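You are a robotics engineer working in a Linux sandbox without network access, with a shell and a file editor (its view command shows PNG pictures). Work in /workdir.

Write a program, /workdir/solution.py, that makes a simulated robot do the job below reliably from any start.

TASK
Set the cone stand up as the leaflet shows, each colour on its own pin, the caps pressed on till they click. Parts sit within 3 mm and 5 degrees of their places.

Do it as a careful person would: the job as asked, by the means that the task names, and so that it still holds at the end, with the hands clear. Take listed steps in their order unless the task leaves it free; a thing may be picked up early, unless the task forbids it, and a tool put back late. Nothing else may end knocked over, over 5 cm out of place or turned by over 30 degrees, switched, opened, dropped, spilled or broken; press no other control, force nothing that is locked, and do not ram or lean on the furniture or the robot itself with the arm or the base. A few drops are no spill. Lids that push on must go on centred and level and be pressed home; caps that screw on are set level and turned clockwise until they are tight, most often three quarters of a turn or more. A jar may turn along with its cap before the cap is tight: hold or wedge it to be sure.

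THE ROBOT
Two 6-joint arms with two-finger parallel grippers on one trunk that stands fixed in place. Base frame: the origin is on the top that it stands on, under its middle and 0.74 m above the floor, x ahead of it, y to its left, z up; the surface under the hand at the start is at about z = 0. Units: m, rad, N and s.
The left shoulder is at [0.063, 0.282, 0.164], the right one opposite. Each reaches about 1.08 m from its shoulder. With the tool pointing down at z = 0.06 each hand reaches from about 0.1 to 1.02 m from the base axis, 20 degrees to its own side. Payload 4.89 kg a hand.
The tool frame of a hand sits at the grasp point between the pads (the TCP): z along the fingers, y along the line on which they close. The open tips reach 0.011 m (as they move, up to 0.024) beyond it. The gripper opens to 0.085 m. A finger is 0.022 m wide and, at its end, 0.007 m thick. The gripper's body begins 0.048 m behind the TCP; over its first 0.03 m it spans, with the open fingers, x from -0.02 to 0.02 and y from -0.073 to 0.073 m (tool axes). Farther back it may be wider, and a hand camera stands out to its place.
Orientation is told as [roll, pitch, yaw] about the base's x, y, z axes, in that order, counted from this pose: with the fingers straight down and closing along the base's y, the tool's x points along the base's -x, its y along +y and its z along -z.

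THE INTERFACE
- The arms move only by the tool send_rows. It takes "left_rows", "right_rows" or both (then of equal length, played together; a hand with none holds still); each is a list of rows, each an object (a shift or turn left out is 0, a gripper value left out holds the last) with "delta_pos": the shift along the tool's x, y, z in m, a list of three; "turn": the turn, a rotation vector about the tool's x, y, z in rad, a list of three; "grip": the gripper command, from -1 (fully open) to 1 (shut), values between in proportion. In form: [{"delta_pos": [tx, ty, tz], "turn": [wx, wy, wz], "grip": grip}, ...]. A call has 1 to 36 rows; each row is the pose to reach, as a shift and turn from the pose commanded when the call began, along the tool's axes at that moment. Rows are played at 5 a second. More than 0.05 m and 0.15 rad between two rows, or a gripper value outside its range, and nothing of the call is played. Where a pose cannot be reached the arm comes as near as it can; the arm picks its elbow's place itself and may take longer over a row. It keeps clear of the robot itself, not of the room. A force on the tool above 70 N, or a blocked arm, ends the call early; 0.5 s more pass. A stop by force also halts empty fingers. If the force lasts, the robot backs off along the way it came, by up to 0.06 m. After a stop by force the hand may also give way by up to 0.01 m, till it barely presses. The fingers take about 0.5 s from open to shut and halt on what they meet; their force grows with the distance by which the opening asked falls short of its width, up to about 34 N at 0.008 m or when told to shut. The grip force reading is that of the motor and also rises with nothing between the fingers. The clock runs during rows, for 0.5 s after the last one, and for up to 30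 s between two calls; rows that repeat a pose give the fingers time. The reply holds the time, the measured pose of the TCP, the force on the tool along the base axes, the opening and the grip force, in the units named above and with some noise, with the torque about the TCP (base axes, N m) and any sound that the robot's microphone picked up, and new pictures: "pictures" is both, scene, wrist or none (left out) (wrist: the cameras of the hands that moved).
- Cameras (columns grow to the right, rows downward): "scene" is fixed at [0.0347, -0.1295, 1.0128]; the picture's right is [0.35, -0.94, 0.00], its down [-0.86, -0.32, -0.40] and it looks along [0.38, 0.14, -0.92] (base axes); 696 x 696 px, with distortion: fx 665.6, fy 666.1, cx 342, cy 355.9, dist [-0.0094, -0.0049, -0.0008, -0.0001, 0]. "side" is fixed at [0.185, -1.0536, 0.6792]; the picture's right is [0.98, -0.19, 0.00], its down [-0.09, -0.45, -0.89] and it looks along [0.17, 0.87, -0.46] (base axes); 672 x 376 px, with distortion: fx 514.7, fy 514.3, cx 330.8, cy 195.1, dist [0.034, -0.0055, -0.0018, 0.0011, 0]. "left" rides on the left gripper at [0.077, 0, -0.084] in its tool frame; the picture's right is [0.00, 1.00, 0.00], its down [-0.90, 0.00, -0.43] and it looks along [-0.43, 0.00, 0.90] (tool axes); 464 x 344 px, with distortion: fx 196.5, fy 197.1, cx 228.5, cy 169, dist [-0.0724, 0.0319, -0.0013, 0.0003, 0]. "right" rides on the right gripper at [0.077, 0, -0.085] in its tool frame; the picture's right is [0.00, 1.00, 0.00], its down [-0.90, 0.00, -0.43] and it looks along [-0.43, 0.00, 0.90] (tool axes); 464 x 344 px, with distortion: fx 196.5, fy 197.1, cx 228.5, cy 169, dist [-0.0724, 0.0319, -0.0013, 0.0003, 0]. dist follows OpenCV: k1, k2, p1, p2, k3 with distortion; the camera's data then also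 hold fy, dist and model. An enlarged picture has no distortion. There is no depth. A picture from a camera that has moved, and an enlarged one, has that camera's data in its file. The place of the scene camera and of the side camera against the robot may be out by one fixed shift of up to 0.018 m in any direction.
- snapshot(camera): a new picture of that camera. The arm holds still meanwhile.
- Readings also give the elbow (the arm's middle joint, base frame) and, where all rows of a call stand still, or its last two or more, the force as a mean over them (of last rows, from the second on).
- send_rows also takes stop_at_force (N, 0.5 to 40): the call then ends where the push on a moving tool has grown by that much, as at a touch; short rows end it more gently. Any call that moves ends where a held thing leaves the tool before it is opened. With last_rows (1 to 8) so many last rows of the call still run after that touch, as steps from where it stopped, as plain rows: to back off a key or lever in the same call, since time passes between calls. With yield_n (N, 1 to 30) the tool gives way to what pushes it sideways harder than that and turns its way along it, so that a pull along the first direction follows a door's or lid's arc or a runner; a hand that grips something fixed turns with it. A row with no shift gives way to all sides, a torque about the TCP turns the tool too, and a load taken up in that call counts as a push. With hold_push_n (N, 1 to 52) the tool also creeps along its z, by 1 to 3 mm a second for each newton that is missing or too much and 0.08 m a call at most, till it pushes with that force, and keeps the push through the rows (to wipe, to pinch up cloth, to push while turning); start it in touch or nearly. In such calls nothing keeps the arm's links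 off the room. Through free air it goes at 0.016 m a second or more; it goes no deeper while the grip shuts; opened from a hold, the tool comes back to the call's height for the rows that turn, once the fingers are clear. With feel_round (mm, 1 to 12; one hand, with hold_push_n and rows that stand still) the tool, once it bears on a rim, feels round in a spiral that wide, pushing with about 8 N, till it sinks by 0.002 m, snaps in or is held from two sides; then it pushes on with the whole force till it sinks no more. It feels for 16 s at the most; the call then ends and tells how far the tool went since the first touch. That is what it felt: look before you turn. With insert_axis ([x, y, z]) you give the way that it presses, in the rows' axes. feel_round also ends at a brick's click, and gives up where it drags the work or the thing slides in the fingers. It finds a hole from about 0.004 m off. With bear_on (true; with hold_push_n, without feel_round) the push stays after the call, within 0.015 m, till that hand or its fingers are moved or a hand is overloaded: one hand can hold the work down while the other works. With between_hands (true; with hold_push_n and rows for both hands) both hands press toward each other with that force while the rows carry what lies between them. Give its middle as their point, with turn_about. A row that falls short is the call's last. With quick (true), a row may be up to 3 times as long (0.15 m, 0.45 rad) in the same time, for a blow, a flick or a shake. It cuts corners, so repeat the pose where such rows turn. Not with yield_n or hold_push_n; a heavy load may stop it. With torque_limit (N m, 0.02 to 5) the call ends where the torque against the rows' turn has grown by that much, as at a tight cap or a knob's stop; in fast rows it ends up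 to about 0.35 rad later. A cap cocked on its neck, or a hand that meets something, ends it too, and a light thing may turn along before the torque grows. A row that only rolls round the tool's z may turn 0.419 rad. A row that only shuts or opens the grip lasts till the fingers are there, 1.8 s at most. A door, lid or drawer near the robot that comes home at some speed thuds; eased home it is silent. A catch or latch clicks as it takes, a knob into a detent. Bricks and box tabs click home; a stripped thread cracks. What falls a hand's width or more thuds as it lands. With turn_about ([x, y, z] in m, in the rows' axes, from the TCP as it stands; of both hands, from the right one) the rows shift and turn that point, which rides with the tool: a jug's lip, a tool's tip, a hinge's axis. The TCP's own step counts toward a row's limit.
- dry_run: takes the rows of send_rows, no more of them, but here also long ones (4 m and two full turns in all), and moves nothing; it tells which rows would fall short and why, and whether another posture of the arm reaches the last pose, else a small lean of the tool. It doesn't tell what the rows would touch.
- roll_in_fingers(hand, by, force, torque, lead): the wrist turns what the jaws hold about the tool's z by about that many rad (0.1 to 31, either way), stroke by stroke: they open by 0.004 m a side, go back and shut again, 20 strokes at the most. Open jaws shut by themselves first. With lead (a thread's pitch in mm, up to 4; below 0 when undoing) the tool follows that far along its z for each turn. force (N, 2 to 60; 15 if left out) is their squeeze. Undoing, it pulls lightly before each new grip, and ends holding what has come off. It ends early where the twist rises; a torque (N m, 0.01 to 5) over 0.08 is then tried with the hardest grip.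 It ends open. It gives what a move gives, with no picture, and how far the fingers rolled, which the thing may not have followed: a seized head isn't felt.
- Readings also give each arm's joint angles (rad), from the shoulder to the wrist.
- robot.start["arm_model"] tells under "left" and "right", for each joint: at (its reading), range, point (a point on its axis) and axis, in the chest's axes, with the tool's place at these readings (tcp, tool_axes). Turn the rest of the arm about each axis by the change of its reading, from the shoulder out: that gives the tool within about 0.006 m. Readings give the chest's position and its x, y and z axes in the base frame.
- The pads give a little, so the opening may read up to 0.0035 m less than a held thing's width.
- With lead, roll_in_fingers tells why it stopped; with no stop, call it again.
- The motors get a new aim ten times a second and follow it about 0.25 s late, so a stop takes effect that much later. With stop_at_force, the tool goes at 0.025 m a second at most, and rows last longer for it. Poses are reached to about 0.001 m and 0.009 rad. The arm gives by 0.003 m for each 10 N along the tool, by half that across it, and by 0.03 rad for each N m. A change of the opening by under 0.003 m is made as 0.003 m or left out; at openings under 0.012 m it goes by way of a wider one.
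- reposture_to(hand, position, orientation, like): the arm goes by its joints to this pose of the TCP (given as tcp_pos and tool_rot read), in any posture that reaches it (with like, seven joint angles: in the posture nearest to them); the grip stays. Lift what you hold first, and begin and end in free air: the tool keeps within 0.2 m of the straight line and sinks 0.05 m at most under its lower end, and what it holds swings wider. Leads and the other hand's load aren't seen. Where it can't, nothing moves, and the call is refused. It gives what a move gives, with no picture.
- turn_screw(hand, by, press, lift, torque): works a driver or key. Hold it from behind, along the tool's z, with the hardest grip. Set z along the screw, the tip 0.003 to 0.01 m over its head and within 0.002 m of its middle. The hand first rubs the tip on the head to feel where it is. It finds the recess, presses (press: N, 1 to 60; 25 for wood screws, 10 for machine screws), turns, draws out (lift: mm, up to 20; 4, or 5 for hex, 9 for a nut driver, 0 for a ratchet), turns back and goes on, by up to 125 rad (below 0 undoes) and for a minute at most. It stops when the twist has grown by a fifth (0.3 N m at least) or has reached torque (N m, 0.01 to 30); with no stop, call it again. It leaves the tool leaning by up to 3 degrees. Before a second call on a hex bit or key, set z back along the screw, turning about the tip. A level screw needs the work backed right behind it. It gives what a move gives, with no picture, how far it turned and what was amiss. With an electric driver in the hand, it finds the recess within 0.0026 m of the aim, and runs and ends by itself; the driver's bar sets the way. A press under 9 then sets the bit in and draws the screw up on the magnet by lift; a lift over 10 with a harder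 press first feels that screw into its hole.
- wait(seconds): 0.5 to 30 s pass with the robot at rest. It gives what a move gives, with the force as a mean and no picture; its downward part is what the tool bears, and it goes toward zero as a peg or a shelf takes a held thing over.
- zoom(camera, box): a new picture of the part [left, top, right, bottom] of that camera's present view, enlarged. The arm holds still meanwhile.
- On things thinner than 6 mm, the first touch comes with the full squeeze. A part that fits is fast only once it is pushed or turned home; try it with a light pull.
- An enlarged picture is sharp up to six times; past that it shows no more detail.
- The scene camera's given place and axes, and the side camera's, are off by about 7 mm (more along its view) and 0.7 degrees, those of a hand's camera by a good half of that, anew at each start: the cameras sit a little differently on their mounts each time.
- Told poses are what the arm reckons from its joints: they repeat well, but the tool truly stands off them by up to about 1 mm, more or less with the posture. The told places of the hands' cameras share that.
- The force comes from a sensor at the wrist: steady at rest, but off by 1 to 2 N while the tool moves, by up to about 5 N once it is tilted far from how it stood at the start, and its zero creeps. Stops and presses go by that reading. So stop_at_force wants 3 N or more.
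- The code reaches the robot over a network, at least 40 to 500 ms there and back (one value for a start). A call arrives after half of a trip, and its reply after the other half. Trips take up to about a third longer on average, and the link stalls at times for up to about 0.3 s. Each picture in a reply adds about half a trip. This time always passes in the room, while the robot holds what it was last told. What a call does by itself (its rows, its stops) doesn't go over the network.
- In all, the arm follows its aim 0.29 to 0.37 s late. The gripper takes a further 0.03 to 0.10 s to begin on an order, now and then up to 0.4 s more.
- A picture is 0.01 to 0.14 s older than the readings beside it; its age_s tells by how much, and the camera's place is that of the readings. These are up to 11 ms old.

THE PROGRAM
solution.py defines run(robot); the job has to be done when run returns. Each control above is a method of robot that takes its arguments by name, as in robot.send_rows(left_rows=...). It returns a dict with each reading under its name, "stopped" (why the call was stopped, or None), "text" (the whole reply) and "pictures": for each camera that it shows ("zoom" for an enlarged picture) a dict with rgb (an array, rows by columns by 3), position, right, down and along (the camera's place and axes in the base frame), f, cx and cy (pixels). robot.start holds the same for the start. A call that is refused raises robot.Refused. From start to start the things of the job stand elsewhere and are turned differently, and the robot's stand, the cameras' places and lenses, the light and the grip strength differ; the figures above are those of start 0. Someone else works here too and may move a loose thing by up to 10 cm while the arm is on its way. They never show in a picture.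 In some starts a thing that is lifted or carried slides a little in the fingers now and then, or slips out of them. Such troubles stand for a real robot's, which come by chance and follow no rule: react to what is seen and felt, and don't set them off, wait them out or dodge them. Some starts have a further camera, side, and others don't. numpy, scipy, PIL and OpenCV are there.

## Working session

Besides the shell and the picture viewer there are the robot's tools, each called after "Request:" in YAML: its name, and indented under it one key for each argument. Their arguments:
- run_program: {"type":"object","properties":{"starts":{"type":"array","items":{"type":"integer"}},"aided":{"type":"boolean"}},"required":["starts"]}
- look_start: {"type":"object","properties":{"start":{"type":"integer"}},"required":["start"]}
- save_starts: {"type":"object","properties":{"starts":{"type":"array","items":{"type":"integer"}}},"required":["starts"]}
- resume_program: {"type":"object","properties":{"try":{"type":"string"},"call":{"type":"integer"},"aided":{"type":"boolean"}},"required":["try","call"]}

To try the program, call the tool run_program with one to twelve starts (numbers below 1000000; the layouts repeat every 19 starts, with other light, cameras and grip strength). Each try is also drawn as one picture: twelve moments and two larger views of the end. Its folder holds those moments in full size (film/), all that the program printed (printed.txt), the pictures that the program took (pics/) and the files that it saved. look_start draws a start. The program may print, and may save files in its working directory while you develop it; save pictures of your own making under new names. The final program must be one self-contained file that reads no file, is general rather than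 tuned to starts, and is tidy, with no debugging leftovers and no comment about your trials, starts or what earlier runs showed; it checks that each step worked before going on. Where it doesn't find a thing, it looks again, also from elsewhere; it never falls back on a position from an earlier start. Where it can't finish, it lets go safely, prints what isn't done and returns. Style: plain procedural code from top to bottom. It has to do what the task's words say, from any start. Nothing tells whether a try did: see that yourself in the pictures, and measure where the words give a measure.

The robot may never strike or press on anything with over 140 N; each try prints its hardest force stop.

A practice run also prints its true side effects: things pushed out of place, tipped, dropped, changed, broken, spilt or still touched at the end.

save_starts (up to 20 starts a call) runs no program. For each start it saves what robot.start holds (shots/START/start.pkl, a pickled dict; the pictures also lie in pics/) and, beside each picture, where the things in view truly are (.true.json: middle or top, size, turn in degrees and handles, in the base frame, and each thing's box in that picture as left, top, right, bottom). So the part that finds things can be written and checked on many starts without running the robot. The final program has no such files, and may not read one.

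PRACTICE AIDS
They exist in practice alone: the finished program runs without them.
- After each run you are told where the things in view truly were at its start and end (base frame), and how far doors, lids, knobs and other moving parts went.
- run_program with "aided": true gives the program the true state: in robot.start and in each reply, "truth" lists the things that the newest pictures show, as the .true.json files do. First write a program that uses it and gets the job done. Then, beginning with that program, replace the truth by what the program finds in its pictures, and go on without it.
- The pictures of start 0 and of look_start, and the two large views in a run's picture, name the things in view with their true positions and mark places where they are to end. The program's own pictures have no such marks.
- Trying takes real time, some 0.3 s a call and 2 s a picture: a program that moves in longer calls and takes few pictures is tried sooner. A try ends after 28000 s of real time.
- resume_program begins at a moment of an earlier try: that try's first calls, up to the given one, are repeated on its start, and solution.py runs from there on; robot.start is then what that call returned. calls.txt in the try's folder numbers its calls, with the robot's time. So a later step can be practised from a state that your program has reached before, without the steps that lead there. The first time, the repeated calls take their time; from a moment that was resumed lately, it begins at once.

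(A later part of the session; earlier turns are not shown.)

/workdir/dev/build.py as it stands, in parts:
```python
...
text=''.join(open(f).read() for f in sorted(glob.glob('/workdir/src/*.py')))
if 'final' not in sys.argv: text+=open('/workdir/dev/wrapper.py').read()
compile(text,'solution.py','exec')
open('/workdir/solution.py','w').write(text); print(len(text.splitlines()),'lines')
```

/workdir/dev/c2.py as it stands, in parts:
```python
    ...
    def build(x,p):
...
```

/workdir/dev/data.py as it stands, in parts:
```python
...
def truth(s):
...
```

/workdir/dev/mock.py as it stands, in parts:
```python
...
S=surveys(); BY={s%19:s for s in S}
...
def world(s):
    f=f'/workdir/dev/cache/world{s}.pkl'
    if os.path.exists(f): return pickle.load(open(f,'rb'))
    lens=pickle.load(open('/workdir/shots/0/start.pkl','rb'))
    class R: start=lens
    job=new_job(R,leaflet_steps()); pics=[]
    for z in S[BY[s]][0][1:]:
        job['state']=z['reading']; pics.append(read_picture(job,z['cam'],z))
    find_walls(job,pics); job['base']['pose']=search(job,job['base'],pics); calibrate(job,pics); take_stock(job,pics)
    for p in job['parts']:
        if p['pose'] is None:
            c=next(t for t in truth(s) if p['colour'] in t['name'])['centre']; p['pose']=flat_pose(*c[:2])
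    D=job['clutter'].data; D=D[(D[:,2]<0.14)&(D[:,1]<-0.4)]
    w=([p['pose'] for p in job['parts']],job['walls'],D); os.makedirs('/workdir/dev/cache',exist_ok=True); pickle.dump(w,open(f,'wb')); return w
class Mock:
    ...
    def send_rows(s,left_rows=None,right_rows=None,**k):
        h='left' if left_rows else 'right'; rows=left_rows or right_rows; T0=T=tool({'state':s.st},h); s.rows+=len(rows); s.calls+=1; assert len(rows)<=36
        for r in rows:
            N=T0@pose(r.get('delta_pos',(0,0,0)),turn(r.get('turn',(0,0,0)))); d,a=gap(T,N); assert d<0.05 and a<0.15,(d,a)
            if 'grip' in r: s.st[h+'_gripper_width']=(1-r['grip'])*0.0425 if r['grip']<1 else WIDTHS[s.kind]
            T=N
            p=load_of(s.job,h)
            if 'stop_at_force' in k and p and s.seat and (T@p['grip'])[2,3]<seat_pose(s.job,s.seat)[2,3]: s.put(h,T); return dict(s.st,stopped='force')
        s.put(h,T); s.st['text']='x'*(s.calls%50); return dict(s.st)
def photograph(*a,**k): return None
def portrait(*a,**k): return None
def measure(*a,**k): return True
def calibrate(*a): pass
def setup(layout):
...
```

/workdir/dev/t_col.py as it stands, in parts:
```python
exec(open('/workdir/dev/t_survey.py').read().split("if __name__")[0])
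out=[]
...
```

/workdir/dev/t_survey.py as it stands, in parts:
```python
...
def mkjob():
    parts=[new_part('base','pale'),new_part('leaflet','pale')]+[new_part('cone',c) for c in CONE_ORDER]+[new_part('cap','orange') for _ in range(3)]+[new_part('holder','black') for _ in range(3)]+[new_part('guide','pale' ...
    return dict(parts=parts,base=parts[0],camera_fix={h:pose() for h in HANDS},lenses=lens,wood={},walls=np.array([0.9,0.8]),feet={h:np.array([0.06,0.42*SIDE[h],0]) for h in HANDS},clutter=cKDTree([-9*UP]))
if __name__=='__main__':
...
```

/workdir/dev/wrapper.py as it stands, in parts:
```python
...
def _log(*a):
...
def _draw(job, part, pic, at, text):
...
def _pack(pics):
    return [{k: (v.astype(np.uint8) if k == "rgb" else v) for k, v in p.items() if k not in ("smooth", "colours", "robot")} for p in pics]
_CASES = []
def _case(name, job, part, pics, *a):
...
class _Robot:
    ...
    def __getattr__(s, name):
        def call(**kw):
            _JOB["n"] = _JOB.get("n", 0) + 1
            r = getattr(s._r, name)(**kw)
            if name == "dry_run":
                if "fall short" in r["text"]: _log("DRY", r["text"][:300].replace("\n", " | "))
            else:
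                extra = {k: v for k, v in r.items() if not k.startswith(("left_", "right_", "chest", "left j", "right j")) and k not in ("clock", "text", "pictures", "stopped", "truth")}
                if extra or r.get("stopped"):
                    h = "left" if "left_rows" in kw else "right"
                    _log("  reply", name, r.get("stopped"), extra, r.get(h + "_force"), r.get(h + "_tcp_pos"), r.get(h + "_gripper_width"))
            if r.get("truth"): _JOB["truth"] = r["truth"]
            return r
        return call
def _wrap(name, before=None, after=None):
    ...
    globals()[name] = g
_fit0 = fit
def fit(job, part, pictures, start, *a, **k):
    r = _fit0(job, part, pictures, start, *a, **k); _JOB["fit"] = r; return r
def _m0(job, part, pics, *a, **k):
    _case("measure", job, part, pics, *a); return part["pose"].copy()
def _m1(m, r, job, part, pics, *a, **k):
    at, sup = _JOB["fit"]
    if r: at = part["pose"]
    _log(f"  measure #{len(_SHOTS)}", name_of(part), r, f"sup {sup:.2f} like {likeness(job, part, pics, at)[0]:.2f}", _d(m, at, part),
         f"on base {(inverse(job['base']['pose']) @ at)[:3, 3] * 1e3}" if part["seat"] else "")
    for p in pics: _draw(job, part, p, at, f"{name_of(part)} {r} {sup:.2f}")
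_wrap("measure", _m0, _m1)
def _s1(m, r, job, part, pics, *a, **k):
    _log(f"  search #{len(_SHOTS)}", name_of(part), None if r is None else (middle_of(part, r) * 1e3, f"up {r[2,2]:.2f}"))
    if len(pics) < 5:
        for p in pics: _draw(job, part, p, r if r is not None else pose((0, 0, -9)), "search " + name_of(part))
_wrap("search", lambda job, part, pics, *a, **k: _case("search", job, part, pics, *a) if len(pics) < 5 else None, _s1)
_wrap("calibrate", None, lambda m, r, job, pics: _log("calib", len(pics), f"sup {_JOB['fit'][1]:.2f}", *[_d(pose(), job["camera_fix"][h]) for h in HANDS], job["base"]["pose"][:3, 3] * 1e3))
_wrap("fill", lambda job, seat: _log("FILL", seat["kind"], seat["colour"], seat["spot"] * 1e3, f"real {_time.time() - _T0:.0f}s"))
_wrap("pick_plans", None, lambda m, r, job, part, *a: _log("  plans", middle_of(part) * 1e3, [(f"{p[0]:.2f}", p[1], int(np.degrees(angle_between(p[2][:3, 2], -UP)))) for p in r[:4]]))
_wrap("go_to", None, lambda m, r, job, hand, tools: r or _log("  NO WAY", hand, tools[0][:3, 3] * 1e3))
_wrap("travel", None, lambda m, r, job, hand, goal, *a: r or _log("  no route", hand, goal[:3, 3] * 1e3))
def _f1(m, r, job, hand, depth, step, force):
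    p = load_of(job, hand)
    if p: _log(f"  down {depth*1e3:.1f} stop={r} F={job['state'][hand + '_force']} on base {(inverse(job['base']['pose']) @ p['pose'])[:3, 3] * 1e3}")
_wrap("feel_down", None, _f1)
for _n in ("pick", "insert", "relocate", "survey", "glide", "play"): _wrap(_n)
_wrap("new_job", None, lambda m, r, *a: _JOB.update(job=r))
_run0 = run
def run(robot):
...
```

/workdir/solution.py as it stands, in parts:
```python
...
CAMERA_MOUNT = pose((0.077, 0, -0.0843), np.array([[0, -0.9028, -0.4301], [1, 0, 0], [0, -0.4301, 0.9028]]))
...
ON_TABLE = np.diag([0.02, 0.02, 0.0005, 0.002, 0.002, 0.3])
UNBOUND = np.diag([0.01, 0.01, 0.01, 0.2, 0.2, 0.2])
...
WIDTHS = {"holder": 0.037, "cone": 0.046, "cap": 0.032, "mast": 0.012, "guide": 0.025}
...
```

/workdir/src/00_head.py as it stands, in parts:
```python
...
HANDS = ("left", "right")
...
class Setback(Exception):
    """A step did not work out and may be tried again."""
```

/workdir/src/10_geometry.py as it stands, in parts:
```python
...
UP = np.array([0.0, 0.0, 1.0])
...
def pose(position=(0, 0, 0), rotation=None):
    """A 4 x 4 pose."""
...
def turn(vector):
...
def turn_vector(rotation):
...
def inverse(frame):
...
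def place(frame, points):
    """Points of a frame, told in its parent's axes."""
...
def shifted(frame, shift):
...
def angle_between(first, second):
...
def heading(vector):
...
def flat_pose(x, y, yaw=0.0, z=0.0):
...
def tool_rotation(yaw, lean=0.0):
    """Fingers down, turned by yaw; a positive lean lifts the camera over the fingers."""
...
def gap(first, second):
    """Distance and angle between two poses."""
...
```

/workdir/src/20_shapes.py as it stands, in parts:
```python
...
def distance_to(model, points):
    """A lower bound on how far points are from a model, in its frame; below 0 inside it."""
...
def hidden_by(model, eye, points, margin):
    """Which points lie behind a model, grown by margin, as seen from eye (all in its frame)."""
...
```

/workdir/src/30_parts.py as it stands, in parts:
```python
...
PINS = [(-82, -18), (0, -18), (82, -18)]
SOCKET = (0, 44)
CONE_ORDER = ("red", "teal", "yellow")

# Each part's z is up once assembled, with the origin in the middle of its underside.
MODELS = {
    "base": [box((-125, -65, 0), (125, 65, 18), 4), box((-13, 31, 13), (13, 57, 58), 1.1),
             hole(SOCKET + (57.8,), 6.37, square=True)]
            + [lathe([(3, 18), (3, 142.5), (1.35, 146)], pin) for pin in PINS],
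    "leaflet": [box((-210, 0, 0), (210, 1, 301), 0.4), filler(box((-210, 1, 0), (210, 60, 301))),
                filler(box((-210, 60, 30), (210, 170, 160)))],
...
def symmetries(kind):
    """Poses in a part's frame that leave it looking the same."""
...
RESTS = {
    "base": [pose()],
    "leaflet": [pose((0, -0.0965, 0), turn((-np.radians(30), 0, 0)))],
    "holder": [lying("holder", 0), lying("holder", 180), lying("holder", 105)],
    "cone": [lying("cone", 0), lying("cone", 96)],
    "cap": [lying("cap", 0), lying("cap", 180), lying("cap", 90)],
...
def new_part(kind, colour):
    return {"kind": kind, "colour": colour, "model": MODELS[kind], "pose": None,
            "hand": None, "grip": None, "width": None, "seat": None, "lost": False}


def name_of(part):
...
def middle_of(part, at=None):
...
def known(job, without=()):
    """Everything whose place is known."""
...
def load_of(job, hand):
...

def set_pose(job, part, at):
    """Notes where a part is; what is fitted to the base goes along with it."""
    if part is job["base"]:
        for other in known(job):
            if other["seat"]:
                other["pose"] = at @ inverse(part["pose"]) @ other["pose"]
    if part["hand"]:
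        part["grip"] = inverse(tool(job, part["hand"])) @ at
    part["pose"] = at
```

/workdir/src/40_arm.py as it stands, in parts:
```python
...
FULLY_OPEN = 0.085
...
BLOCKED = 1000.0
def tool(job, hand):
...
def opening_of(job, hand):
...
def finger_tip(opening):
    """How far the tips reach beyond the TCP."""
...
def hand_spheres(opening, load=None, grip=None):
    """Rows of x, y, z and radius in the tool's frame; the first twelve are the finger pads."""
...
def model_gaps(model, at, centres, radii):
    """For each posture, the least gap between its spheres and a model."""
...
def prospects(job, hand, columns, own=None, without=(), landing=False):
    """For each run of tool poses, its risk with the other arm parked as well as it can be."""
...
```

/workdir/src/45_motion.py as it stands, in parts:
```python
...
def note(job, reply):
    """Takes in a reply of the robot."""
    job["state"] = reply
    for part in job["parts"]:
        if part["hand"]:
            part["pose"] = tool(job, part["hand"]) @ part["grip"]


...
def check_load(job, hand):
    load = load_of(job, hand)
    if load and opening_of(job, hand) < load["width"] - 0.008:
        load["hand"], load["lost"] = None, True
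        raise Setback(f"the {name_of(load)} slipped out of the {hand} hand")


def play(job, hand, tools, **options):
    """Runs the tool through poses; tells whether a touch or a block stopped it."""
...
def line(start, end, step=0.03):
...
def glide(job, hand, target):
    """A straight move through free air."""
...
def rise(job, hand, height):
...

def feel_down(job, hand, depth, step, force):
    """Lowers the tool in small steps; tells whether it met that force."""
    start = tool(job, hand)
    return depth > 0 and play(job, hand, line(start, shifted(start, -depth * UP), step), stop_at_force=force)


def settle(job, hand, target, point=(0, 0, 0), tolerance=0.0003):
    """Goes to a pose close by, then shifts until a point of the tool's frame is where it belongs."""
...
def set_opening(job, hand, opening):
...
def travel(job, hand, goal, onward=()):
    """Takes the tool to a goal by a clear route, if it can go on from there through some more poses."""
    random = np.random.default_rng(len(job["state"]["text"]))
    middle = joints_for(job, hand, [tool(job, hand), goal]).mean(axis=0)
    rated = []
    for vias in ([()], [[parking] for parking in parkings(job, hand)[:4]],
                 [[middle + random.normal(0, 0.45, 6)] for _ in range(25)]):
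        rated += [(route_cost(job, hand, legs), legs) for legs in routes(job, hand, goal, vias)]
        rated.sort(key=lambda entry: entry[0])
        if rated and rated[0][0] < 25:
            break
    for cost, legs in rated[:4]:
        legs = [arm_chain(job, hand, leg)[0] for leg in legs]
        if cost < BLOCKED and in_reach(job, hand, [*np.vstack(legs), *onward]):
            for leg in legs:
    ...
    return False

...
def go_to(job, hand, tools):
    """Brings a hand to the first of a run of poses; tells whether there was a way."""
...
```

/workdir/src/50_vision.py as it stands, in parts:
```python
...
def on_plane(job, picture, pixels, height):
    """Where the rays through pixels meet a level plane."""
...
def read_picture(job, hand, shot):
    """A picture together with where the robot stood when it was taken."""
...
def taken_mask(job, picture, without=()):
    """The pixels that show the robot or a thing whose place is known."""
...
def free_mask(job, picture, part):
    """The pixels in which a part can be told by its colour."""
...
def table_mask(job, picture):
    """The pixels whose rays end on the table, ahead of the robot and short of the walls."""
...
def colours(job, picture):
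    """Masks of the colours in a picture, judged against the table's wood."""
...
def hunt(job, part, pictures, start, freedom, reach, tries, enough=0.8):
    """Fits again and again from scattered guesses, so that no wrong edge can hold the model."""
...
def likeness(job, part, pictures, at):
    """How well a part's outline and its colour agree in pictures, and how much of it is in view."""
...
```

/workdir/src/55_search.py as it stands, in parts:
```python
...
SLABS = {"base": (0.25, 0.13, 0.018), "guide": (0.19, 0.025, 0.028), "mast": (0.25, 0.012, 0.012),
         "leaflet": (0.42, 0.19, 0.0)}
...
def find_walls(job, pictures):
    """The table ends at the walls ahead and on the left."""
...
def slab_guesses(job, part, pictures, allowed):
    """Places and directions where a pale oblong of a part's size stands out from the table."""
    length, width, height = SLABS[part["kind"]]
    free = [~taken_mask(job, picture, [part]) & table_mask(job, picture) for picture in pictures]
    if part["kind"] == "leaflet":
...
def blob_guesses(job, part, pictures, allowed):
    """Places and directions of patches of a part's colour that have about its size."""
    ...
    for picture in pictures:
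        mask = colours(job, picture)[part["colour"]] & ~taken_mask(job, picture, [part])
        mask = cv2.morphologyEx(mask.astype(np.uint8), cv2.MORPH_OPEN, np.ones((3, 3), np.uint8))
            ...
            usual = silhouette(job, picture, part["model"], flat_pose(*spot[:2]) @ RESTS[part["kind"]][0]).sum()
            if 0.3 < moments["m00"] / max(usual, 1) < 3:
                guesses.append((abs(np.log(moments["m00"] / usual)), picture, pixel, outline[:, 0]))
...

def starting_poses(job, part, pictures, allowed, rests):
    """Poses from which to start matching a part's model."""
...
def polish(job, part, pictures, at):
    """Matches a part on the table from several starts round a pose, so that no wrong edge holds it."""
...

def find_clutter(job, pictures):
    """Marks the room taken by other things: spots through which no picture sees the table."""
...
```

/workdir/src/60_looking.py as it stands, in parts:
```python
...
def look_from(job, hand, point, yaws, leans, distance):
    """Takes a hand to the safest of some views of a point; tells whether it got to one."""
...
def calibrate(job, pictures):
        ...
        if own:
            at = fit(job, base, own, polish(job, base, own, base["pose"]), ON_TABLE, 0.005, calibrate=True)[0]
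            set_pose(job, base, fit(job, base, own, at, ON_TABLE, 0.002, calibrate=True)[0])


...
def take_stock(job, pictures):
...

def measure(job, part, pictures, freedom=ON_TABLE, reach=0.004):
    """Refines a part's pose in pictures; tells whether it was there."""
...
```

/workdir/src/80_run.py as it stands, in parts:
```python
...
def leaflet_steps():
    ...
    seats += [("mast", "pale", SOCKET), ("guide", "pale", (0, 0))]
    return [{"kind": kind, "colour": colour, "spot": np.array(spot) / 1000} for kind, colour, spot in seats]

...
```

```bash
cd /workdir && python3 - <<'E'
p='/workdir/src/55_search.py'; s=open(p).read()
s=s.replace('''free = [~taken_mask(job, picture, [part]) & table_mask(job, picture) for picture in pictures]''','''free = [free_mask(job, picture, part) & table_mask(job, picture) for picture in pictures]''')
s=s.replace('''mask = colours(job, picture)[part["colour"]] & ~taken_mask(job, picture, [part])''','''mask = colours(job, picture)[part["colour"]] & free_mask(job, picture, part)''')
s=s.replace('''if 0.3 < moments["m00"] / max(usual, 1) < 3:''','''if 0.2 < moments["m00"] / max(usual, 1) < 4:''')
a=s.index('def starting_poses'); b=s.index('def find_clutter')
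s=s[:a]+'''def starting_poses(job, part, pictures, allowed, fallen):
    """Poses from which to start matching a part's model."""
    rests = RESTS[part["kind"]] if fallen else RESTS[part["kind"]][:1]
    if part["kind"] in SLABS:
        for (x, y, yaw), rest, flip in itertools.product(slab_guesses(job, part, pictures, allowed), rests, (0, np.pi)):
            yield flat_pose(x, y, yaw + flip) @ rest
        if len(RESTS[part["kind"]]) == 1 and not (fallen and part["kind"] == "mast"):
            return
    tried = []
    for picture, pixel, outline in blob_guesses(job, part, pictures, allowed):
        for (index, rest), floor in itertools.product(enumerate(rests), (0, PLATE_TOP)):
            spot = on_plane(job, picture, pixel, floor + middle_of(part, rest)[2])
            on_plate = distance_to(MODELS["base"][:1], place(inverse(job["base"]["pose"]), spot * (1, 1, 0))) < 0.01
            if (floor and not on_plate) or any(index == done and np.linalg.norm(spot - other) < 0.008 for done, other in tried):
                continue
            tried.append((index, spot))
            longest = heading(np.linalg.svd(on_plane(job, picture, outline, spot[2]) - spot, full_matrices=False)[2][0])
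            turns = 2 if part["kind"] in SLABS else 1 if abs(rest[2, 2]) > 0.99 else 12
            for yaw in longest + 2 * np.pi * np.arange(turns) / turns:
                yield flat_pose(spot[0], spot[1], yaw, floor) @ rest


def search(job, part, pictures, near=None, within=0.13, fallen=False, hints=()):
    """Looks for a part in pictures, anywhere on the table or near a place; gives its pose or None."""
    def allowed(spots):
        on_table = np.all(spots < job["walls"], axis=-1) & (spots[..., 0] > -0.06) & (spots[..., 1] > -0.68)
        return on_table if near is None else on_table & (np.linalg.norm(spots - near[:2], axis=-1) < within)

    def rate(at, support):
        alike, seen = likeness(job, part, pictures, at)
        return alike * support * (alike > 0.5 and seen > 0.4 and support > 0.4), support, at

    starts = [(likeness(job, part, pictures, start)[0], start)
              for start in [*hints, *starting_poses(job, part, pictures, allowed, fallen)]]
    starts = [start for alike, start in sorted(starts, key=lambda entry: -entry[0]) if alike > 0.25]
    reach = 0.025 if part["kind"] == "leaflet" else 0.006
    found = [(0, 0, None)]
    for start in starts[:10 if fallen else 4]:
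        found.append(rate(*hunt(job, part, pictures, start, ON_TABLE, reach, 5, 0.72)))
        if not fallen and found[-1][0] > 0.45:
            break
    best = max(found, key=lambda entry: entry[0])
    if fallen and best[1] < 0.75:
        for start in starts[:3]:
            askew = rate(*hunt(job, part, pictures, start, UNBOUND, reach, 12, 0.75))
            best = askew if askew[0] > best[0] + 0.06 else best
    return best[2]


'''+s[b:]
open(p,'w').write(s)

p='/workdir/src/30_parts.py'; s=open(p).read()
s=s.replace('''SOCKET = (0, 44)
''','''SOCKET = (0, 44)
PLATE_TOP = 0.018
''')
s=s.replace('''"hand": None, "grip": None, "width": None, "seat": None, "lost": False}''','''"last_seen": None,
            "hand": None, "grip": None, "width": None, "seat": None, "clicked": False}''').replace('''"pose": None,
            "last_seen"''','''"pose": None, "last_seen"''')
s=s.replace('''def set_pose(job, part, at):''','''def lose(part):
    """Notes that a part is no longer where it was."""
    part.update(last_seen=middle_of(part), hand=None, seat=None, pose=None, clicked=False)


def set_pose(job, part, at):''')
open(p,'w').write(s)

p='/workdir/src/45_motion.py'; s=open(p).read()
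s=s.replace('''    job["state"] = reply
''','''    job["state"] = reply
    job["sounds"].append(str(reply.get("heard", "")))
''')
s=s.replace('''        load["hand"], load["lost"] = None, True
''','''        lose(load)
''')
s=s.replace('''def feel_down(job, hand, depth, step, force):
    """Lowers the tool in small steps; tells whether it met that force."""
    start = tool(job, hand)
    return depth > 0 and play(job, hand, line(start, shifted(start, -depth * UP), step), stop_at_force=force)
''','''def feel_down(job, hand, depth, step, force, axis=UP):
    """Lowers the tool in small steps; tells whether it met that force."""
    start = tool(job, hand)
    return depth > 0 and play(job, hand, line(start, shifted(start, -depth * axis), step), stop_at_force=force)
''')
s=s.replace('''    random = np.random.default_rng(len(job["state"]["text"]))
''','').replace('middle + random.normal','middle + job["random"].normal')
open(p,'w').write(s)

p='/workdir/src/60_looking.py'; s=open(p).read()
s=s.replace('''            at = fit(job, base, own, polish(job, base, own, base["pose"]), ON_TABLE, 0.005, calibrate=True)[0]
            set_pose(job, base, fit(job, base, own, at, ON_TABLE, 0.002, calibrate=True)[0])
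''','''            at = hunt(job, base, own, base["pose"], ON_TABLE, 0.006, 4)[0]
            for reach in (0.006, 0.002):
                at = fit(job, base, own, at, ON_TABLE, reach, calibrate=True)[0]
            set_pose(job, base, at)
''')
a=s.index('def measure(job')
s=s[:a]+'''def measure(job, part, pictures, freedom=ON_TABLE, reach=0.003, tries=6):
    """Refines a part's pose in pictures; tells whether it was there."""
    at, support = hunt(job, part, pictures, part["pose"], freedom, reach, tries)
    if support > 0.6:
        set_pose(job, part, at)
    return support > 0.6


def measure_load(job, part):
    """Finds how a part sits between the pads, where it may have slid or swivelled."""
    hand = part["hand"]
    axes = tool(job, hand)[:3, :3]
    pictures = [portrait(job, hand, part, 0.008)]
    firm = block_diag(axes * (0.001, 0.002, 0.001), axes * (0.015, 0.015, 0.015))
    at, support = hunt(job, part, pictures, part["pose"], firm, 0.002, 4)
    if support > 0.78:
        return set_pose(job, part, at)
    pictures = [portrait(job, hand, part, 0.025)]
    loose = block_diag(axes * (0.005, 0.002, 0.007), axes * (0.04, 0.12, 0.04))
    if not measure(job, part, pictures, loose, 0.003, 60):
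        raise Setback(f"the {name_of(part)} cannot be made out in the fingers")


def refresh(job, pictures):
    """Drops what is known of loose parts that pictures show to be gone; tells whether there were any."""
    gone = False
    for part in known(job):
        if not part["hand"] and not part["seat"] and part["kind"] not in ("base", "leaflet"):
            alike, seen = likeness(job, part, pictures, part["pose"])
            if seen > 0.8 and alike < 0.3:
                lose(part)
                gone = True
    return gone


def views_round(job, point, distance, part=None):
    """Pictures of a place from two sides, by a hand that is free: wide ones, or of one part."""
    pictures = []
    for hand in sorted(HANDS, key=lambda hand: np.linalg.norm(job["feet"][hand] + (0.3, 0, 0) - point)):
        if len(pictures) < 2 and not load_of(job, hand):
            set_opening(job, hand, FULLY_OPEN)
            first = job["random"].uniform(-1.6, -0.6)
            for yaw in (first, first + 2.0):
                if look_from(job, hand, point, yaw + np.linspace(-0.6, 0.6, 5), (-10, 10), distance):
                    pictures.append(portrait(job, hand, part, 0.03) if part else photograph(job, hand))
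    return pictures


def relocate(job, part, hints=()):
    """Looks for a part that is not where it was: first round that place, then all over the table."""
    near = part["last_seen"] if part["last_seen"] is not None else np.array([0.3, 0, 0])
    spots = [np.array([x, y, 0.0]) for x in (0.15, 0.45) for y in (-0.4, -0.15, 0.1, 0.35)]
    pictures = []
    for spot in [near * (1, 1, 0)] + sorted(spots, key=lambda spot: np.linalg.norm(spot - near)):
        pictures = pictures[-2:] + views_round(job, spot, 0.42)
        if not pictures:
            continue
        refresh(job, pictures[-2:])
        part["pose"] = search(job, part, pictures, fallen=True, hints=hints)
        if part["pose"] is not None:
            rough = part["pose"]
            close = views_round(job, middle_of(part), 0.3, part)
            part["pose"] = search(job, part, close + pictures[-1:], middle_of(part), 0.05, True, [rough, *hints])
            if part["pose"] is not None:
                return
    raise Setback(f"the {name_of(part)} is not to be seen")


'''
open(p,'w').write(s)
E
cat > src/65_planning.py <<'E'
# ---------------------------------------------------------------- choosing hand and grip

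# The height of a part's underside once it is home, and how far it travels on its pin or in its socket.
SEAT_HEIGHTS = {"holder": 0.018, "cone": 0.0222, "cap": 0.1352, "mast": 0.018, "guide": 0.225}
TRAVELS = {"holder": 0.128, "cone": 0.124, "cap": 0.011, "mast": 0.040, "guide": 0.025}
HOVER = 0.025

# Ways to hold a part: the hand's lean and yaw on it in degrees, the height of the pads on its axis,
# their overlap and the width between them in mm, and a penalty. The later ones suit fallen parts.
GRIPS = {
    "holder": [(25, 0, 33, 11, 37, 0), (35, 0, 33, 11, 37, 0.15), (45, 0, 30, 11, 38, 0.3),
               (-45, 0, 30, 11, 38, 0.8), (-58, 0, 28, 11, 38, 1.0),
               (140, 0, 6, 11, 50, 2), (-140, 0, 6, 11, 50, 2)],
    "cone": [(0, 0, 85, 11, 46, 0), (20, 0, 85, 11, 46, 0.15), (-20, 0, 85, 11, 46, 0.2),
             (45, 0, 68, 11, 50, 0.4), (-45, 0, 68, 11, 50, 0.5), (-58, 0, 65, 11, 50, 0.8),
             (140, 0, 30, 11, 58, 2), (-140, 0, 30, 11, 58, 2)],
    "cap": [(0, 0, 6, 11, 32, 0), (20, 0, 6, 11, 32, 0.3), (-20, 0, 6, 11, 32, 0.3),
            (45, 0, 6, 9, 32, 0.8), (-45, 0, 6, 9, 32, 0.8), (135, 0, 6, 7, 32, 2), (-135, 0, 6, 7, 32, 2)],
    "mast": [(-45, 0, 130, 11, 12, 0), (-45, 0, 150, 11, 12, 0.1), (-45, 0, 170, 11, 12, 0.2),
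             (-55, 0, 135, 11, 12, 0.15), (-35, 0, 135, 11, 12, 0.15)],
    "guide": [(0, 0, 28, 11, 25, 0), (20, 0, 28, 11, 25, 0.2), (-20, 0, 28, 11, 25, 0.3),
              (90, 90, 10, 10, 25, 1), (-90, 90, 10, 10, 25, 1)],
}


def carrier_of(job, seat):
    return job["base"] if seat["kind"] != "guide" else next(part for part in job["parts"] if part["kind"] == "mast")


def seat_pose(job, seat):
    return carrier_of(job, seat)["pose"] @ pose((*seat["spot"], SEAT_HEIGHTS[seat["kind"]]))


def column(at, height):
    """Poses straight down to a pose."""
    return np.array([shifted(at, share * height * UP) for share in (1, 0.8, 0.6, 0.4, 0.2, 0.1, 0)])


def from_above(at):
    """Whether a tool pose comes down on the table with its fingers side by side."""
    return abs(at[2, 1]) < 0.2 and at[2, 2] < -0.45


def pad_height(at, width):
    """How high the lowest corner of the pads is."""
    return place(at, [(x, y, finger_tip(width)) for x in (-0.011, 0.011) for y in (-width / 2, width / 2)])[:, 2].min()


def floor_under(job, part):
    """The height of what a part lies on: the base's plate or the table."""
    spot = place(inverse(job["base"]["pose"]), middle_of(part) * (1, 1, 0) + 0.009 * UP)
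    return PLATE_TOP * (distance_to(MODELS["base"][:1], spot) < 0)


def pick_height(job, part):
    return 0.15 if floor_under(job, part) else 0.1


def grasps(job, part, lean, yaw, height, overlap, width):
    """Tool poses that take a part where it is with one grip, each with the part's matching turn."""
    grip = (pose((0, 0, height / 1000), tool_rotation(*np.radians([yaw, lean])))
            @ pose((0, 0, overlap / 1000 - finger_tip(width / 1000))))
    for symmetry in symmetries(part["kind"]):
        at = part["pose"] @ symmetry @ grip
        if from_above(at):
            yield shifted(at, max(0.0, floor_under(job, part) + 0.0015 - pad_height(at, width / 1000)) * UP), symmetry


def seat_options(job, part, hand, grip, width, seat):
    """Ways to bring a part in a grip to its seat, best first: risk, its turn there, and the tool's run."""
    kind, home = part["kind"], seat_pose(job, seat)
    turns = [symmetry for symmetry in symmetries(kind) if symmetry[2, 2] > 0]
    runs = np.array([column(home @ symmetry @ inverse(grip), TRAVELS[kind] + HOVER) for symmetry in turns])
    costs = prospects(job, hand, runs, hand_spheres(width + 0.012, part, grip), [part], landing=True)
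    costs += BLOCKED * (runs[:, 0, 2, 2] > 0.2)
    if kind == "mast":
        socket = place(home, [(x, y, TRAVELS[kind]) for x in (-0.01, 0.01) for y in (-0.01, 0.01)])
        for index, other in itertools.product(range(len(runs)), known(job, [part])):
            back = inverse(other["pose"])
            if other["seat"]:
                eye = place(back @ runs[index, 0], CAMERA_MOUNT[:3, 3])
                costs[index] += 3 * hidden_by(other["model"], eye, place(back, socket), 0.003).any()
    return [(costs[index], turns[index], runs[index]) for index in np.argsort(costs) if costs[index] < BLOCKED]


def free_spots(job, part):
    """A few places on the table with room all round, not far from a part."""
    spots = np.array(list(itertools.product(np.arange(0.15, 0.6, 0.025), np.arange(-0.35, 0.4, 0.025), [0.015])))
    room = np.min([job["clutter"].query(spots)[0], (job["walls"] - spots[:, :2]).min(axis=1) - 0.05]
                  + [np.linalg.norm(spots - foot, axis=1) - 0.17 for foot in job["feet"].values()]
                  + [model_gaps(other["model"], other["pose"], spots[:, None], np.zeros(1))
                     for other in known(job, [part])], axis=0)
    merit = room.clip(None, 0.11) - 0.08 * np.linalg.norm(spots[:, :2] - middle_of(part)[:2], axis=1)
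    chosen = []
    for spot in spots[np.argsort(-merit)]:
        if len(chosen) < 4 and all(np.linalg.norm(spot - other) > 0.08 for other in chosen):
            chosen.append(spot)
    return chosen


def table_options(job, part, hand, grip, width):
    """Ways to set a part in a grip down, upright if it can be: risk, its pose there, and the tool's run."""
    goals = []
    for rest, flip in itertools.product(RESTS[part["kind"]], (0, np.pi)):
        at = rest @ flat_pose(0, 0, flip)
        if from_above(at @ inverse(grip)) and pad_height(at @ inverse(grip), width) > 0.0005:
            goals += [flat_pose(spot[0], spot[1], yaw) @ at for spot in free_spots(job, part)
                      for yaw in np.arange(0, 6.2, np.pi / 6)]
    if not goals:
        return []
    runs = np.array([column(goal @ inverse(grip), 0.08) for goal in goals])
    costs = prospects(job, hand, runs, hand_spheres(width + 0.016, part, grip), [part], landing=True)
    costs += [5 * (1 - goal[2, 2]) for goal in goals]
    return [(costs[index], goals[index], runs[index]) for index in np.argsort(costs) if costs[index] < BLOCKED]


def pick_plans(job, part, seat):
    """Ways to take a part, best first: straight to its seat, or else to set it down the better way up."""
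    picks = []
    for hand, (*grip, penalty) in itertools.product(HANDS, GRIPS[part["kind"]]):
        options, width = list(grasps(job, part, *grip)), grip[-1] / 1000
        if options:
            runs = np.array([column(at, pick_height(job, part)) for at, _ in options])
            costs = prospects(job, hand, runs, hand_spheres(width + 0.02), [part], landing=True)
            costs += penalty + job["random"].uniform(0, 0.02 + 0.5 * seat["setbacks"], len(costs))
            best = [{"cost": costs[index], "hand": hand, "run": runs[index], "turn": options[index][1], "width": width}
                    for index in np.argsort(costs)[:3] if costs[index] < BLOCKED]
            picks += [best] if best else []
    plans = []
    for direct in (True, False):
        for best in picks:
            hand, width = best[0]["hand"], best[0]["width"]
            grip = inverse(best[0]["run"][-1]) @ part["pose"] @ best[0]["turn"]
            onward = (seat_options(job, part, hand, grip, width, seat) if direct
                      else table_options(job, part, hand, grip, width))
            plans += [dict(plan, cost=plan["cost"] + cost + 4 * (not direct), direct=direct)
                      for plan in best for cost, *_ in onward[:1]]
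        if plans and min(plan["cost"] for plan in plans) < 5:
            break
    return sorted(plans, key=lambda plan: plan["cost"])


E
cat > src/70_handling.py <<'E'
# ---------------------------------------------------------------- taking and fitting parts

def back_out(job, hand, part, top, reason):
    """Gives up a pick; the part is to be looked for anew."""
    glide(job, hand, pose((*tool(job, hand)[:2, 3], top), tool(job, hand)[:3, :3]))
    if part["pose"] is not None:
        lose(part)
    raise Setback(reason)


def pick(job, part, seat):
    """Takes a part from where it lies; tells whether that grip will do for its seat."""
    for plan in pick_plans(job, part, seat)[:8]:
        set_opening(job, plan["hand"], plan["width"] + 0.02)
        if go_to(job, plan["hand"], plan["run"]):
            break
    else:
        raise Setback(f"no hand can get at the {name_of(part)}")
    hand, width, top = plan["hand"], plan["width"], plan["run"][0, 2, 3]
    if refresh(job, [photograph(job, hand)]):
        raise Setback("something has been moved")
    part["pose"] = part["pose"] @ plan["turn"]
    grasp = inverse(part["pose"]) @ plan["run"][-1]
    for height in (0.045, 0.0):
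        if not measure(job, part, [portrait(job, hand, part, 0.02)]):
            back_out(job, hand, part, top, f"the {name_of(part)} is not where it was")
        target = shifted(part["pose"] @ grasp, height * UP)
        settle(job, hand, pose((*target[:2, 3], tool(job, hand)[2, 3]), target[:3, :3]), tolerance=0.001)
        if feel_down(job, hand, tool(job, hand)[2, 3] - target[2, 3], 0.005, 6):
            back_out(job, hand, part, top, f"the fingers met something on their way to the {name_of(part)}")
    set_opening(job, hand, 0)
    if abs(opening_of(job, hand) - width) > 0.006:
        set_opening(job, hand, width + 0.02)
        back_out(job, hand, part, top, f"the fingers missed the {name_of(part)}")
    part.update(hand=hand, width=opening_of(job, hand), grip=inverse(tool(job, hand)) @ part["pose"])
    rise(job, hand, top - tool(job, hand)[2, 3])
    return plan["direct"]


def align(job, part, goal, height):
    """Holds a part at a height over its goal."""
    settle(job, part["hand"], goal @ pose(height * UP) @ inverse(part["grip"]), part["grip"][:3, 3], 0.0002)


def height_over(part, goal):
    return place(inverse(goal), part["pose"][:3, 3])[2]


def let_go(job, part, room):
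    hand = part["hand"]
    set_opening(job, hand, part["width"] + room)
    part["hand"] = None


def set_down(job, part):
    """Stands a held part on a free spot of the table."""
    hand = part["hand"]
    for _, goal, run in table_options(job, part, hand, part["grip"], part["width"])[:6]:
        if go_to(job, hand, run):
            break
    else:
        raise Setback(f"there is no place to set the {name_of(part)} down")
    measure_load(job, part)
    align(job, part, goal, 0)
    let_go(job, part, 0.016)
    rise(job, hand, 0.08)


def measure_carrier(job, part, seat):
    """Measures what a held part goes onto; a square hole or peg is seen from both sides."""
    hand, carrier = part["hand"], carrier_of(job, seat)
    mouth, here = place(seat_pose(job, seat), TRAVELS[part["kind"]] * UP), tool(job, hand)
    pictures = [portrait(job, hand, carrier)] if carrier is job["base"] else []
    if part["kind"] in ("mast", "guide"):
        for side in (-0.03, 0.03):
            glide(job, hand, here @ pose((0, side, 0)))
            pictures.append(photograph(job, hand, mouth, 0.025))
        glide(job, hand, here)
    else:
        pictures.append(photograph(job, hand, mouth, 0.03))
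    freedom = (0.003, 0.003, 0.001, 0.002, 0.002, 0.02) if carrier is job["base"] else (0.002, 0.002, 0.002, 0.01, 0.01, 0.03)
    if not measure(job, carrier, pictures, np.diag(freedom), tries=12):
        raise Setback(f"the {name_of(carrier)} is not where it was")


def insert(job, part, seat):
    """Brings a held part over its seat, lowers it home and lets go; tells whether there was a way."""
    hand, kind = part["hand"], part["kind"]
    for _, symmetry, run in seat_options(job, part, hand, part["grip"], part["width"], seat)[:4]:
        if go_to(job, hand, run):
            break
    else:
        return False
    before = part["grip"]
    measure_load(job, part)
    if gap(before, part["grip"])[0] > 0.006 or gap(before, part["grip"])[1] > 0.08:
        raise Setback(f"the {name_of(part)} has slid in the fingers")
    align(job, part, seat_pose(job, seat) @ symmetry, TRAVELS[kind] + HOVER)
    measure_carrier(job, part, seat)
    goal = seat_pose(job, seat) @ symmetry
    axis = goal[:3, 2]
    for attempt in range(4):
        measure_load(job, part)
        align(job, part, goal, TRAVELS[kind] + 0.005)
        measure_load(job, part)
        align(job, part, goal, TRAVELS[kind] + 0.002)
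        feel_down(job, hand, 0.008, 0.0006, 5, axis)
        if height_over(part, goal) < TRAVELS[kind] - 0.003:
            break
        rise(job, hand, 0.006)
    else:
        raise Setback(f"the {name_of(part)} does not go in")
    job["sounds"].clear()
    if not feel_down(job, hand, height_over(part, goal) - 0.006, 0.003, 8, axis):
        feel_down(job, hand, height_over(part, goal) + 0.009, 0.0008, 30 if kind == "cap" else 5, axis)
    part["clicked"] = any("snap" in sound or "click" in sound for sound in job["sounds"])
    let_go(job, part, 0.012)
    part["pose"] = seat_pose(job, seat)
    if kind == "mast":
        glide(job, hand, tool(job, hand) @ pose((0, 0, -0.05)))
    else:
        rise(job, hand, TRAVELS[kind] + HOVER)
    if not measure(job, part, [portrait(job, hand, part)], np.diag([0.001, 0.001, 0.003, 0.015, 0.015, 0.03]), tries=12):
        lose(part)
    return True


def is_home(job, part, seat):
    """Whether a part sits at its seat, well within what the job allows."""
    offset = inverse(seat_pose(job, seat)) @ part["pose"]
    return np.linalg.norm(offset[:3, 3]) < 0.0025 and angle_between(offset[:3, 2], UP) < 0.07


def fill(job, seat):
    """Gets a part of the right kind onto a seat, one step at a time, each from what is known by then."""
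    direct = True
    while seat["setbacks"] < 10:
        fitting = [part for part in job["parts"] if (part["kind"], part["colour"]) == (seat["kind"], seat["colour"])
                   and not part["seat"]]
        missing = [part for part in job["parts"] if part["pose"] is None]
        try:
            if missing:
                relocate(job, missing[0], [seat_pose(job, seat)] if any(missing[0] is part for part in fitting) else [])
                continue
            part = min(fitting, key=lambda part: (not part["hand"], not is_home(job, part, seat), part["pose"][2, 2] > 0.9))
            if part["hand"]:
                measure_load(job, part)
                if not (direct and insert(job, part, seat)):
                    seat["setbacks"] += 0.5
                    set_down(job, part)
            elif is_home(job, part, seat):
                part["seat"] = seat
                return
            else:
                direct = pick(job, part, seat)
        except Setback as setback:
            seat["setbacks"] += 1
            print(f"{setback}; trying again")
    raise Setback(f"the {seat['kind']} could not be fitted")


E
python3 - <<'E'
p='/workdir/src/80_run.py'; s=open(p).read()
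s=s.replace('''"spot": np.array(spot) / 1000} for kind, colour, spot in seats]''','''"spot": np.array(spot) / 1000, "setbacks": 0}
            for kind, colour, spot in seats]''')
open(p,'w').write(s)
p='/workdir/src/70_handling.py'; s=open(p).read()
s=s.replace('''    align(job, part, goal, 0)
    let_go(job, part, 0.016)
''','''    align(job, part, goal, 0.0) if False else align(job, part, shifted(goal, 0.012 * UP), 0)
    feel_down(job, hand, 0.016, 0.0008, 4)
    let_go(job, part, 0.016)
    part["pose"] = goal
''').replace('align(job, part, goal, 0.0) if False else ','')
open(p,'w').write(s)
p='/workdir/dev/wrapper.py'; s=open(p).read()
a=s.index('                extra = {k'); b=s.index('            if r.get("truth")')
s=s[:a]+'''                h = "left" if "left_rows" in kw else "right"
                if r.get("heard") or (r.get("stopped") and "as much as was asked" not in r["stopped"]):
                    _log("  reply", str(r.get("stopped"))[:90], r.get("heard"), r.get(h + "_force"), r.get(h + "_tcp_pos"), r.get(h + "_gripper_width"))
'''+s[b:]
a=s.index('_fit0 = fit'); b=s.index('def _s1(')
s=s[:a]+'''_fit0 = fit
def fit(job, part, pictures, start, *a, **k):
    r = _fit0(job, part, pictures, start, *a, **k); _JOB["fit"] = r; _JOB["fits"] = _JOB.get("fits", 0) + 1; return r
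def _h0(job, part, pics, start, *a, **k):
    if _JOB.get("quiet"): return
    _JOB["fits"] = 0; _case("hunt", job, part, pics, start, *a)
def _h1(m, r, job, part, pics, start, *a, **k):
    if _JOB.get("quiet"): return
    ax = tool(job, part["hand"])[:3, :3] if part["hand"] else np.eye(3)
    rel = (inverse(job['base']['pose']) @ r[0])
    _log(f"  m#{len(_SHOTS)}", part["kind"] + "*" * bool(part["hand"]), f"{r[1]:.2f}/{_JOB['fits']}", ax.T @ (r[0][:3, 3] - start[:3, 3]) * 1e3, (ax.T @ turn_vector(r[0][:3, :3] @ start[:3, :3].T) * 1e3).round().astype(int),
         f"B{rel[:3, 3] * 1e3}" if not part["hand"] and rel[2, 3] > 0.012 and abs(rel[0, 3]) < 0.13 and abs(rel[1, 3]) < 0.07 else "")
    for p in pics: _draw(job, part, p, r[0], f"{name_of(part)} {r[1]:.2f}")
_wrap("hunt", _h0, _h1)
def _quiet(name):
    f = globals()[name]
    def g(*a, **k):
        _JOB["quiet"] = _JOB.get("quiet", 0) + 1
        try: return f(*a, **k)
        finally: _JOB["quiet"] -= 1
    globals()[name] = g
_quiet("search"); _quiet("calibrate")
'''+s[b:]
s=s.replace('''    _log(f"  search #{len(_SHOTS)}", name_of(part), None if r is None else (middle_of(part, r) * 1e3, f"up {r[2,2]:.2f}"))
    if len(pics) < 5:''','''    if r is None or len(pics) < 8: _log(f"  search #{len(_SHOTS)}", name_of(part), None if r is None else f"{middle_of(part, r) * 1e3} up {r[2,2]:.2f}")
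    if len(pics) < 8:''').replace('''_case("search", job, part, pics, *a) if len(pics) < 5''','''_case("search", job, part, pics, a, k) if len(pics) < 8''')
s=s.replace('''[(f"{p[0]:.2f}", p[1], int(np.degrees(angle_between(p[2][:3, 2], -UP)))) for p in r[:4]]''','''[f"{p['cost']:.2f} {p['hand']} {np.degrees(angle_between(p['run'][0][:3, 2], -UP)):.0f} {p['direct']}" for p in r[:1]]''')
s=s.replace('def _f1(m, r, job, hand, depth, step, force):','def _f1(m, r, job, hand, depth, step, force, *a):').replace('if p: _log(f"  down','if p and depth > 0: _log(f"  down').replace(' on base {(inverse',' B{(inverse')
s=s.replace('''("pick", "insert",''','''("pick", "insert", "set_down", "measure_load",''').replace('''if k not in ("smooth", "colours", "robot")''','''if k not in ("smooth", "colours", "robot", "free")''')
s=s.replace('_run0 = run','''_wrap("lose", lambda part: _log("  LOSE", name_of(part), middle_of(part) * 1e3))
_wrap("set_down", lambda job, part: _log("  SET DOWN", name_of(part)))
#EXTRA
_run0 = run''')
open(p,'w').write(s)
p='/workdir/dev/build.py'; s=open(p).read()
s=s.replace("compile(text","""for a in sys.argv[1:]:
    if a.startswith('only='): text=text.replace('#EXTRA',f'_fill1 = fill\\ndef fill(job, seat):\\n    if seat["kind"] in {a[5:].split(",")!r}: _fill1(job, seat)\\n#EXTRA')
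    if a.endswith('.py'): text=text.replace('#EXTRA',open(a).read()+'\\n#EXTRA')
compile(text""")
open(p,'w').write(s)
p='/workdir/dev/mock.py'; s=open(p).read()
s=s.replace("if r['grip']<1 else WIDTHS[s.kind]","if r['grip']<1 else s.st[h+'_gripper_width']-0.02")
s=s.replace("def calibrate(*a): pass","def refresh(*a): return False\ndef measure_load(*a): pass\n_calibrate=calibrate\ndef calibrate(job,pics):\n    if pics and pics[0] is not None: _calibrate(job,pics)")
s=s.replace("""        if p['pose'] is None:
            c=next""","""        if p['pose'] is None:
            print('missing',name_of(p)); c=next""")
s=s.replace("if 'stop_at_force' in k and p and s.seat and (T@p['grip'])[2,3]<seat_pose(s.job,s.seat)[2,3]:","if 'stop_at_force' in k and p and s.seat and (T@p['grip'])[2,3]<seat_pose(s.job,s.seat)[2,3] and np.linalg.norm((T@p['grip']-seat_pose(s.job,s.seat))[:2,3])<0.01:")
open(p,'w').write(s)
p='/workdir/dev/t_survey.py'; s=open(p).read()
s=s.replace("wood={},","wood={h:USUAL_WOOD for h in HANDS},random=np.random.default_rng(0),sounds=[],")
open(p,'w').write(s)
E
cat > dev/t_find.py <<'E'
exec(open('/workdir/dev/t_survey.py').read().split("if __name__")[0])
for s in [int(a) for a in sys.argv[1:]] or S:
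    t0=time.time(); job=mkjob(); pics=[]
    for z in S[s][0][1:]:
        job['state']=z['reading']; pics.append(read_picture(job,z['cam'],z))
    find_walls(job,pics); job['base']['pose']=search(job,job['base'],pics); calibrate(job,pics); take_stock(job,pics)
    T=truth(s); errs=[]
    for part in job['parts']:
        if part['pose'] is None: errs.append('MISSING'); continue
        c=(part['pose']@inverse(RESTS[part['kind']][0]))[:2,3]
        key={'cone':part['colour'],'base':'stand base','cap':'cone cap'}.get(part['kind'],part['kind'])
        errs.append(f"{round(1e3*min(np.linalg.norm(c-t['centre'][:2]) for t in T if key in t['name']))}/{likeness(job,part,pics,part['pose'])[0]*100:.0f}")
    print(s,*errs,f'{time.time()-t0:.0f}s',flush=True)
E
rm -rf dev/cache; export OMP_NUM_THREADS=1 OPENBLAS_NUM_THREADS=1; (python3 dev/t_find.py 1 3 4 6 7 14 19 21 24 > /tmp/a.txt 2>&1 & python3 dev/t_find.py 27 28 29 30 31 32 34 35 36 > /tmp/b.txt 2>&1; wait); cat /tmp/a.txt /tmp/b.txt; python3 dev/mock.py 4 6
```

```text
1 1/96 2/87 0/94 2/98 2/83 2/88 1/94 1/87 1/66 2/61 1/61 2/90 2/89 11s
3 1/96 2/87 1/96 1/98 10/73 0/94 1/96 2/93 2/68 1/62 1/59 1/94 1/94 15s
4 1/97 2/86 1/98 1/95 0/86 1/97 0/96 1/97 0/72 1/72 1/72 0/88 1/80 9s
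6 2/95 2/82 1/94 2/98 0/90 2/94 2/96 2/92 1/66 2/66 1/61 2/93 2/71 8s
7 2/96 1/87 2/74 3/98 3/88 3/93 3/94 3/94 2/71 2/67 3/61 2/93 3/88 11s
14 2/93 2/85 1/94 2/95 2/84 2/89 2/88 2/84 2/70 2/68 3/60 1/93 2/83 15s
19 5/91 3/86 2/96 2/97 3/72 2/83 1/80 2/84 2/68 1/68 5/65 2/77 1/81 21s
21 3/95 3/85 2/92 3/90 3/84 2/91 2/85 3/87 2/71 1/63 2/65 2/89 3/86 11s
24 2/93 2/85 2/95 1/96 1/81 1/92 1/92 1/84 2/67 2/65 2/63 2/90 2/81 10s
27 0/97 4/87 1/97 1/70 0/79 2/96 1/92 0/93 1/68 1/62 1/62 0/93 2/89 11s
28 2/95 4/85 1/96 1/97 1/87 1/94 1/84 1/60 1/72 1/72 1/67 1/77 0/83 9s
29 0/97 1/88 1/97 1/98 2/88 0/95 0/93 1/93 0/77 1/68 0/66 0/98 1/85 9s
30 3/96 3/86 2/95 11/70 1/87 1/95 2/93 2/79 2/72 2/72 1/67 3/94 1/89 10s
31 2/94 3/85 1/94 1/94 2/83 1/90 1/86 1/91 0/64 1/63 1/63 1/86 1/76 10s
32 3/96 3/85 3/95 2/98 3/86 3/96 2/96 3/92 2/72 0/73 2/67 2/93 2/83 10s
34 2/94 3/83 1/94 2/94 2/84 2/89 1/89 2/89 2/70 2/67 2/63 1/88 1/84 10s
35 3/94 2/82 1/96 2/96 1/87 1/95 1/92 1/94 2/69 3/67 2/65 2/94 2/85 9s
36 3/95 2/86 1/94 3/79 3/85 2/85 3/90 3/89 1/70 2/66 3/64 3/90 2/81 16s
no side look
4 calls 252 rows 1748 10s failed routes []
6 calls 248 rows 1711 9s failed routes []
```

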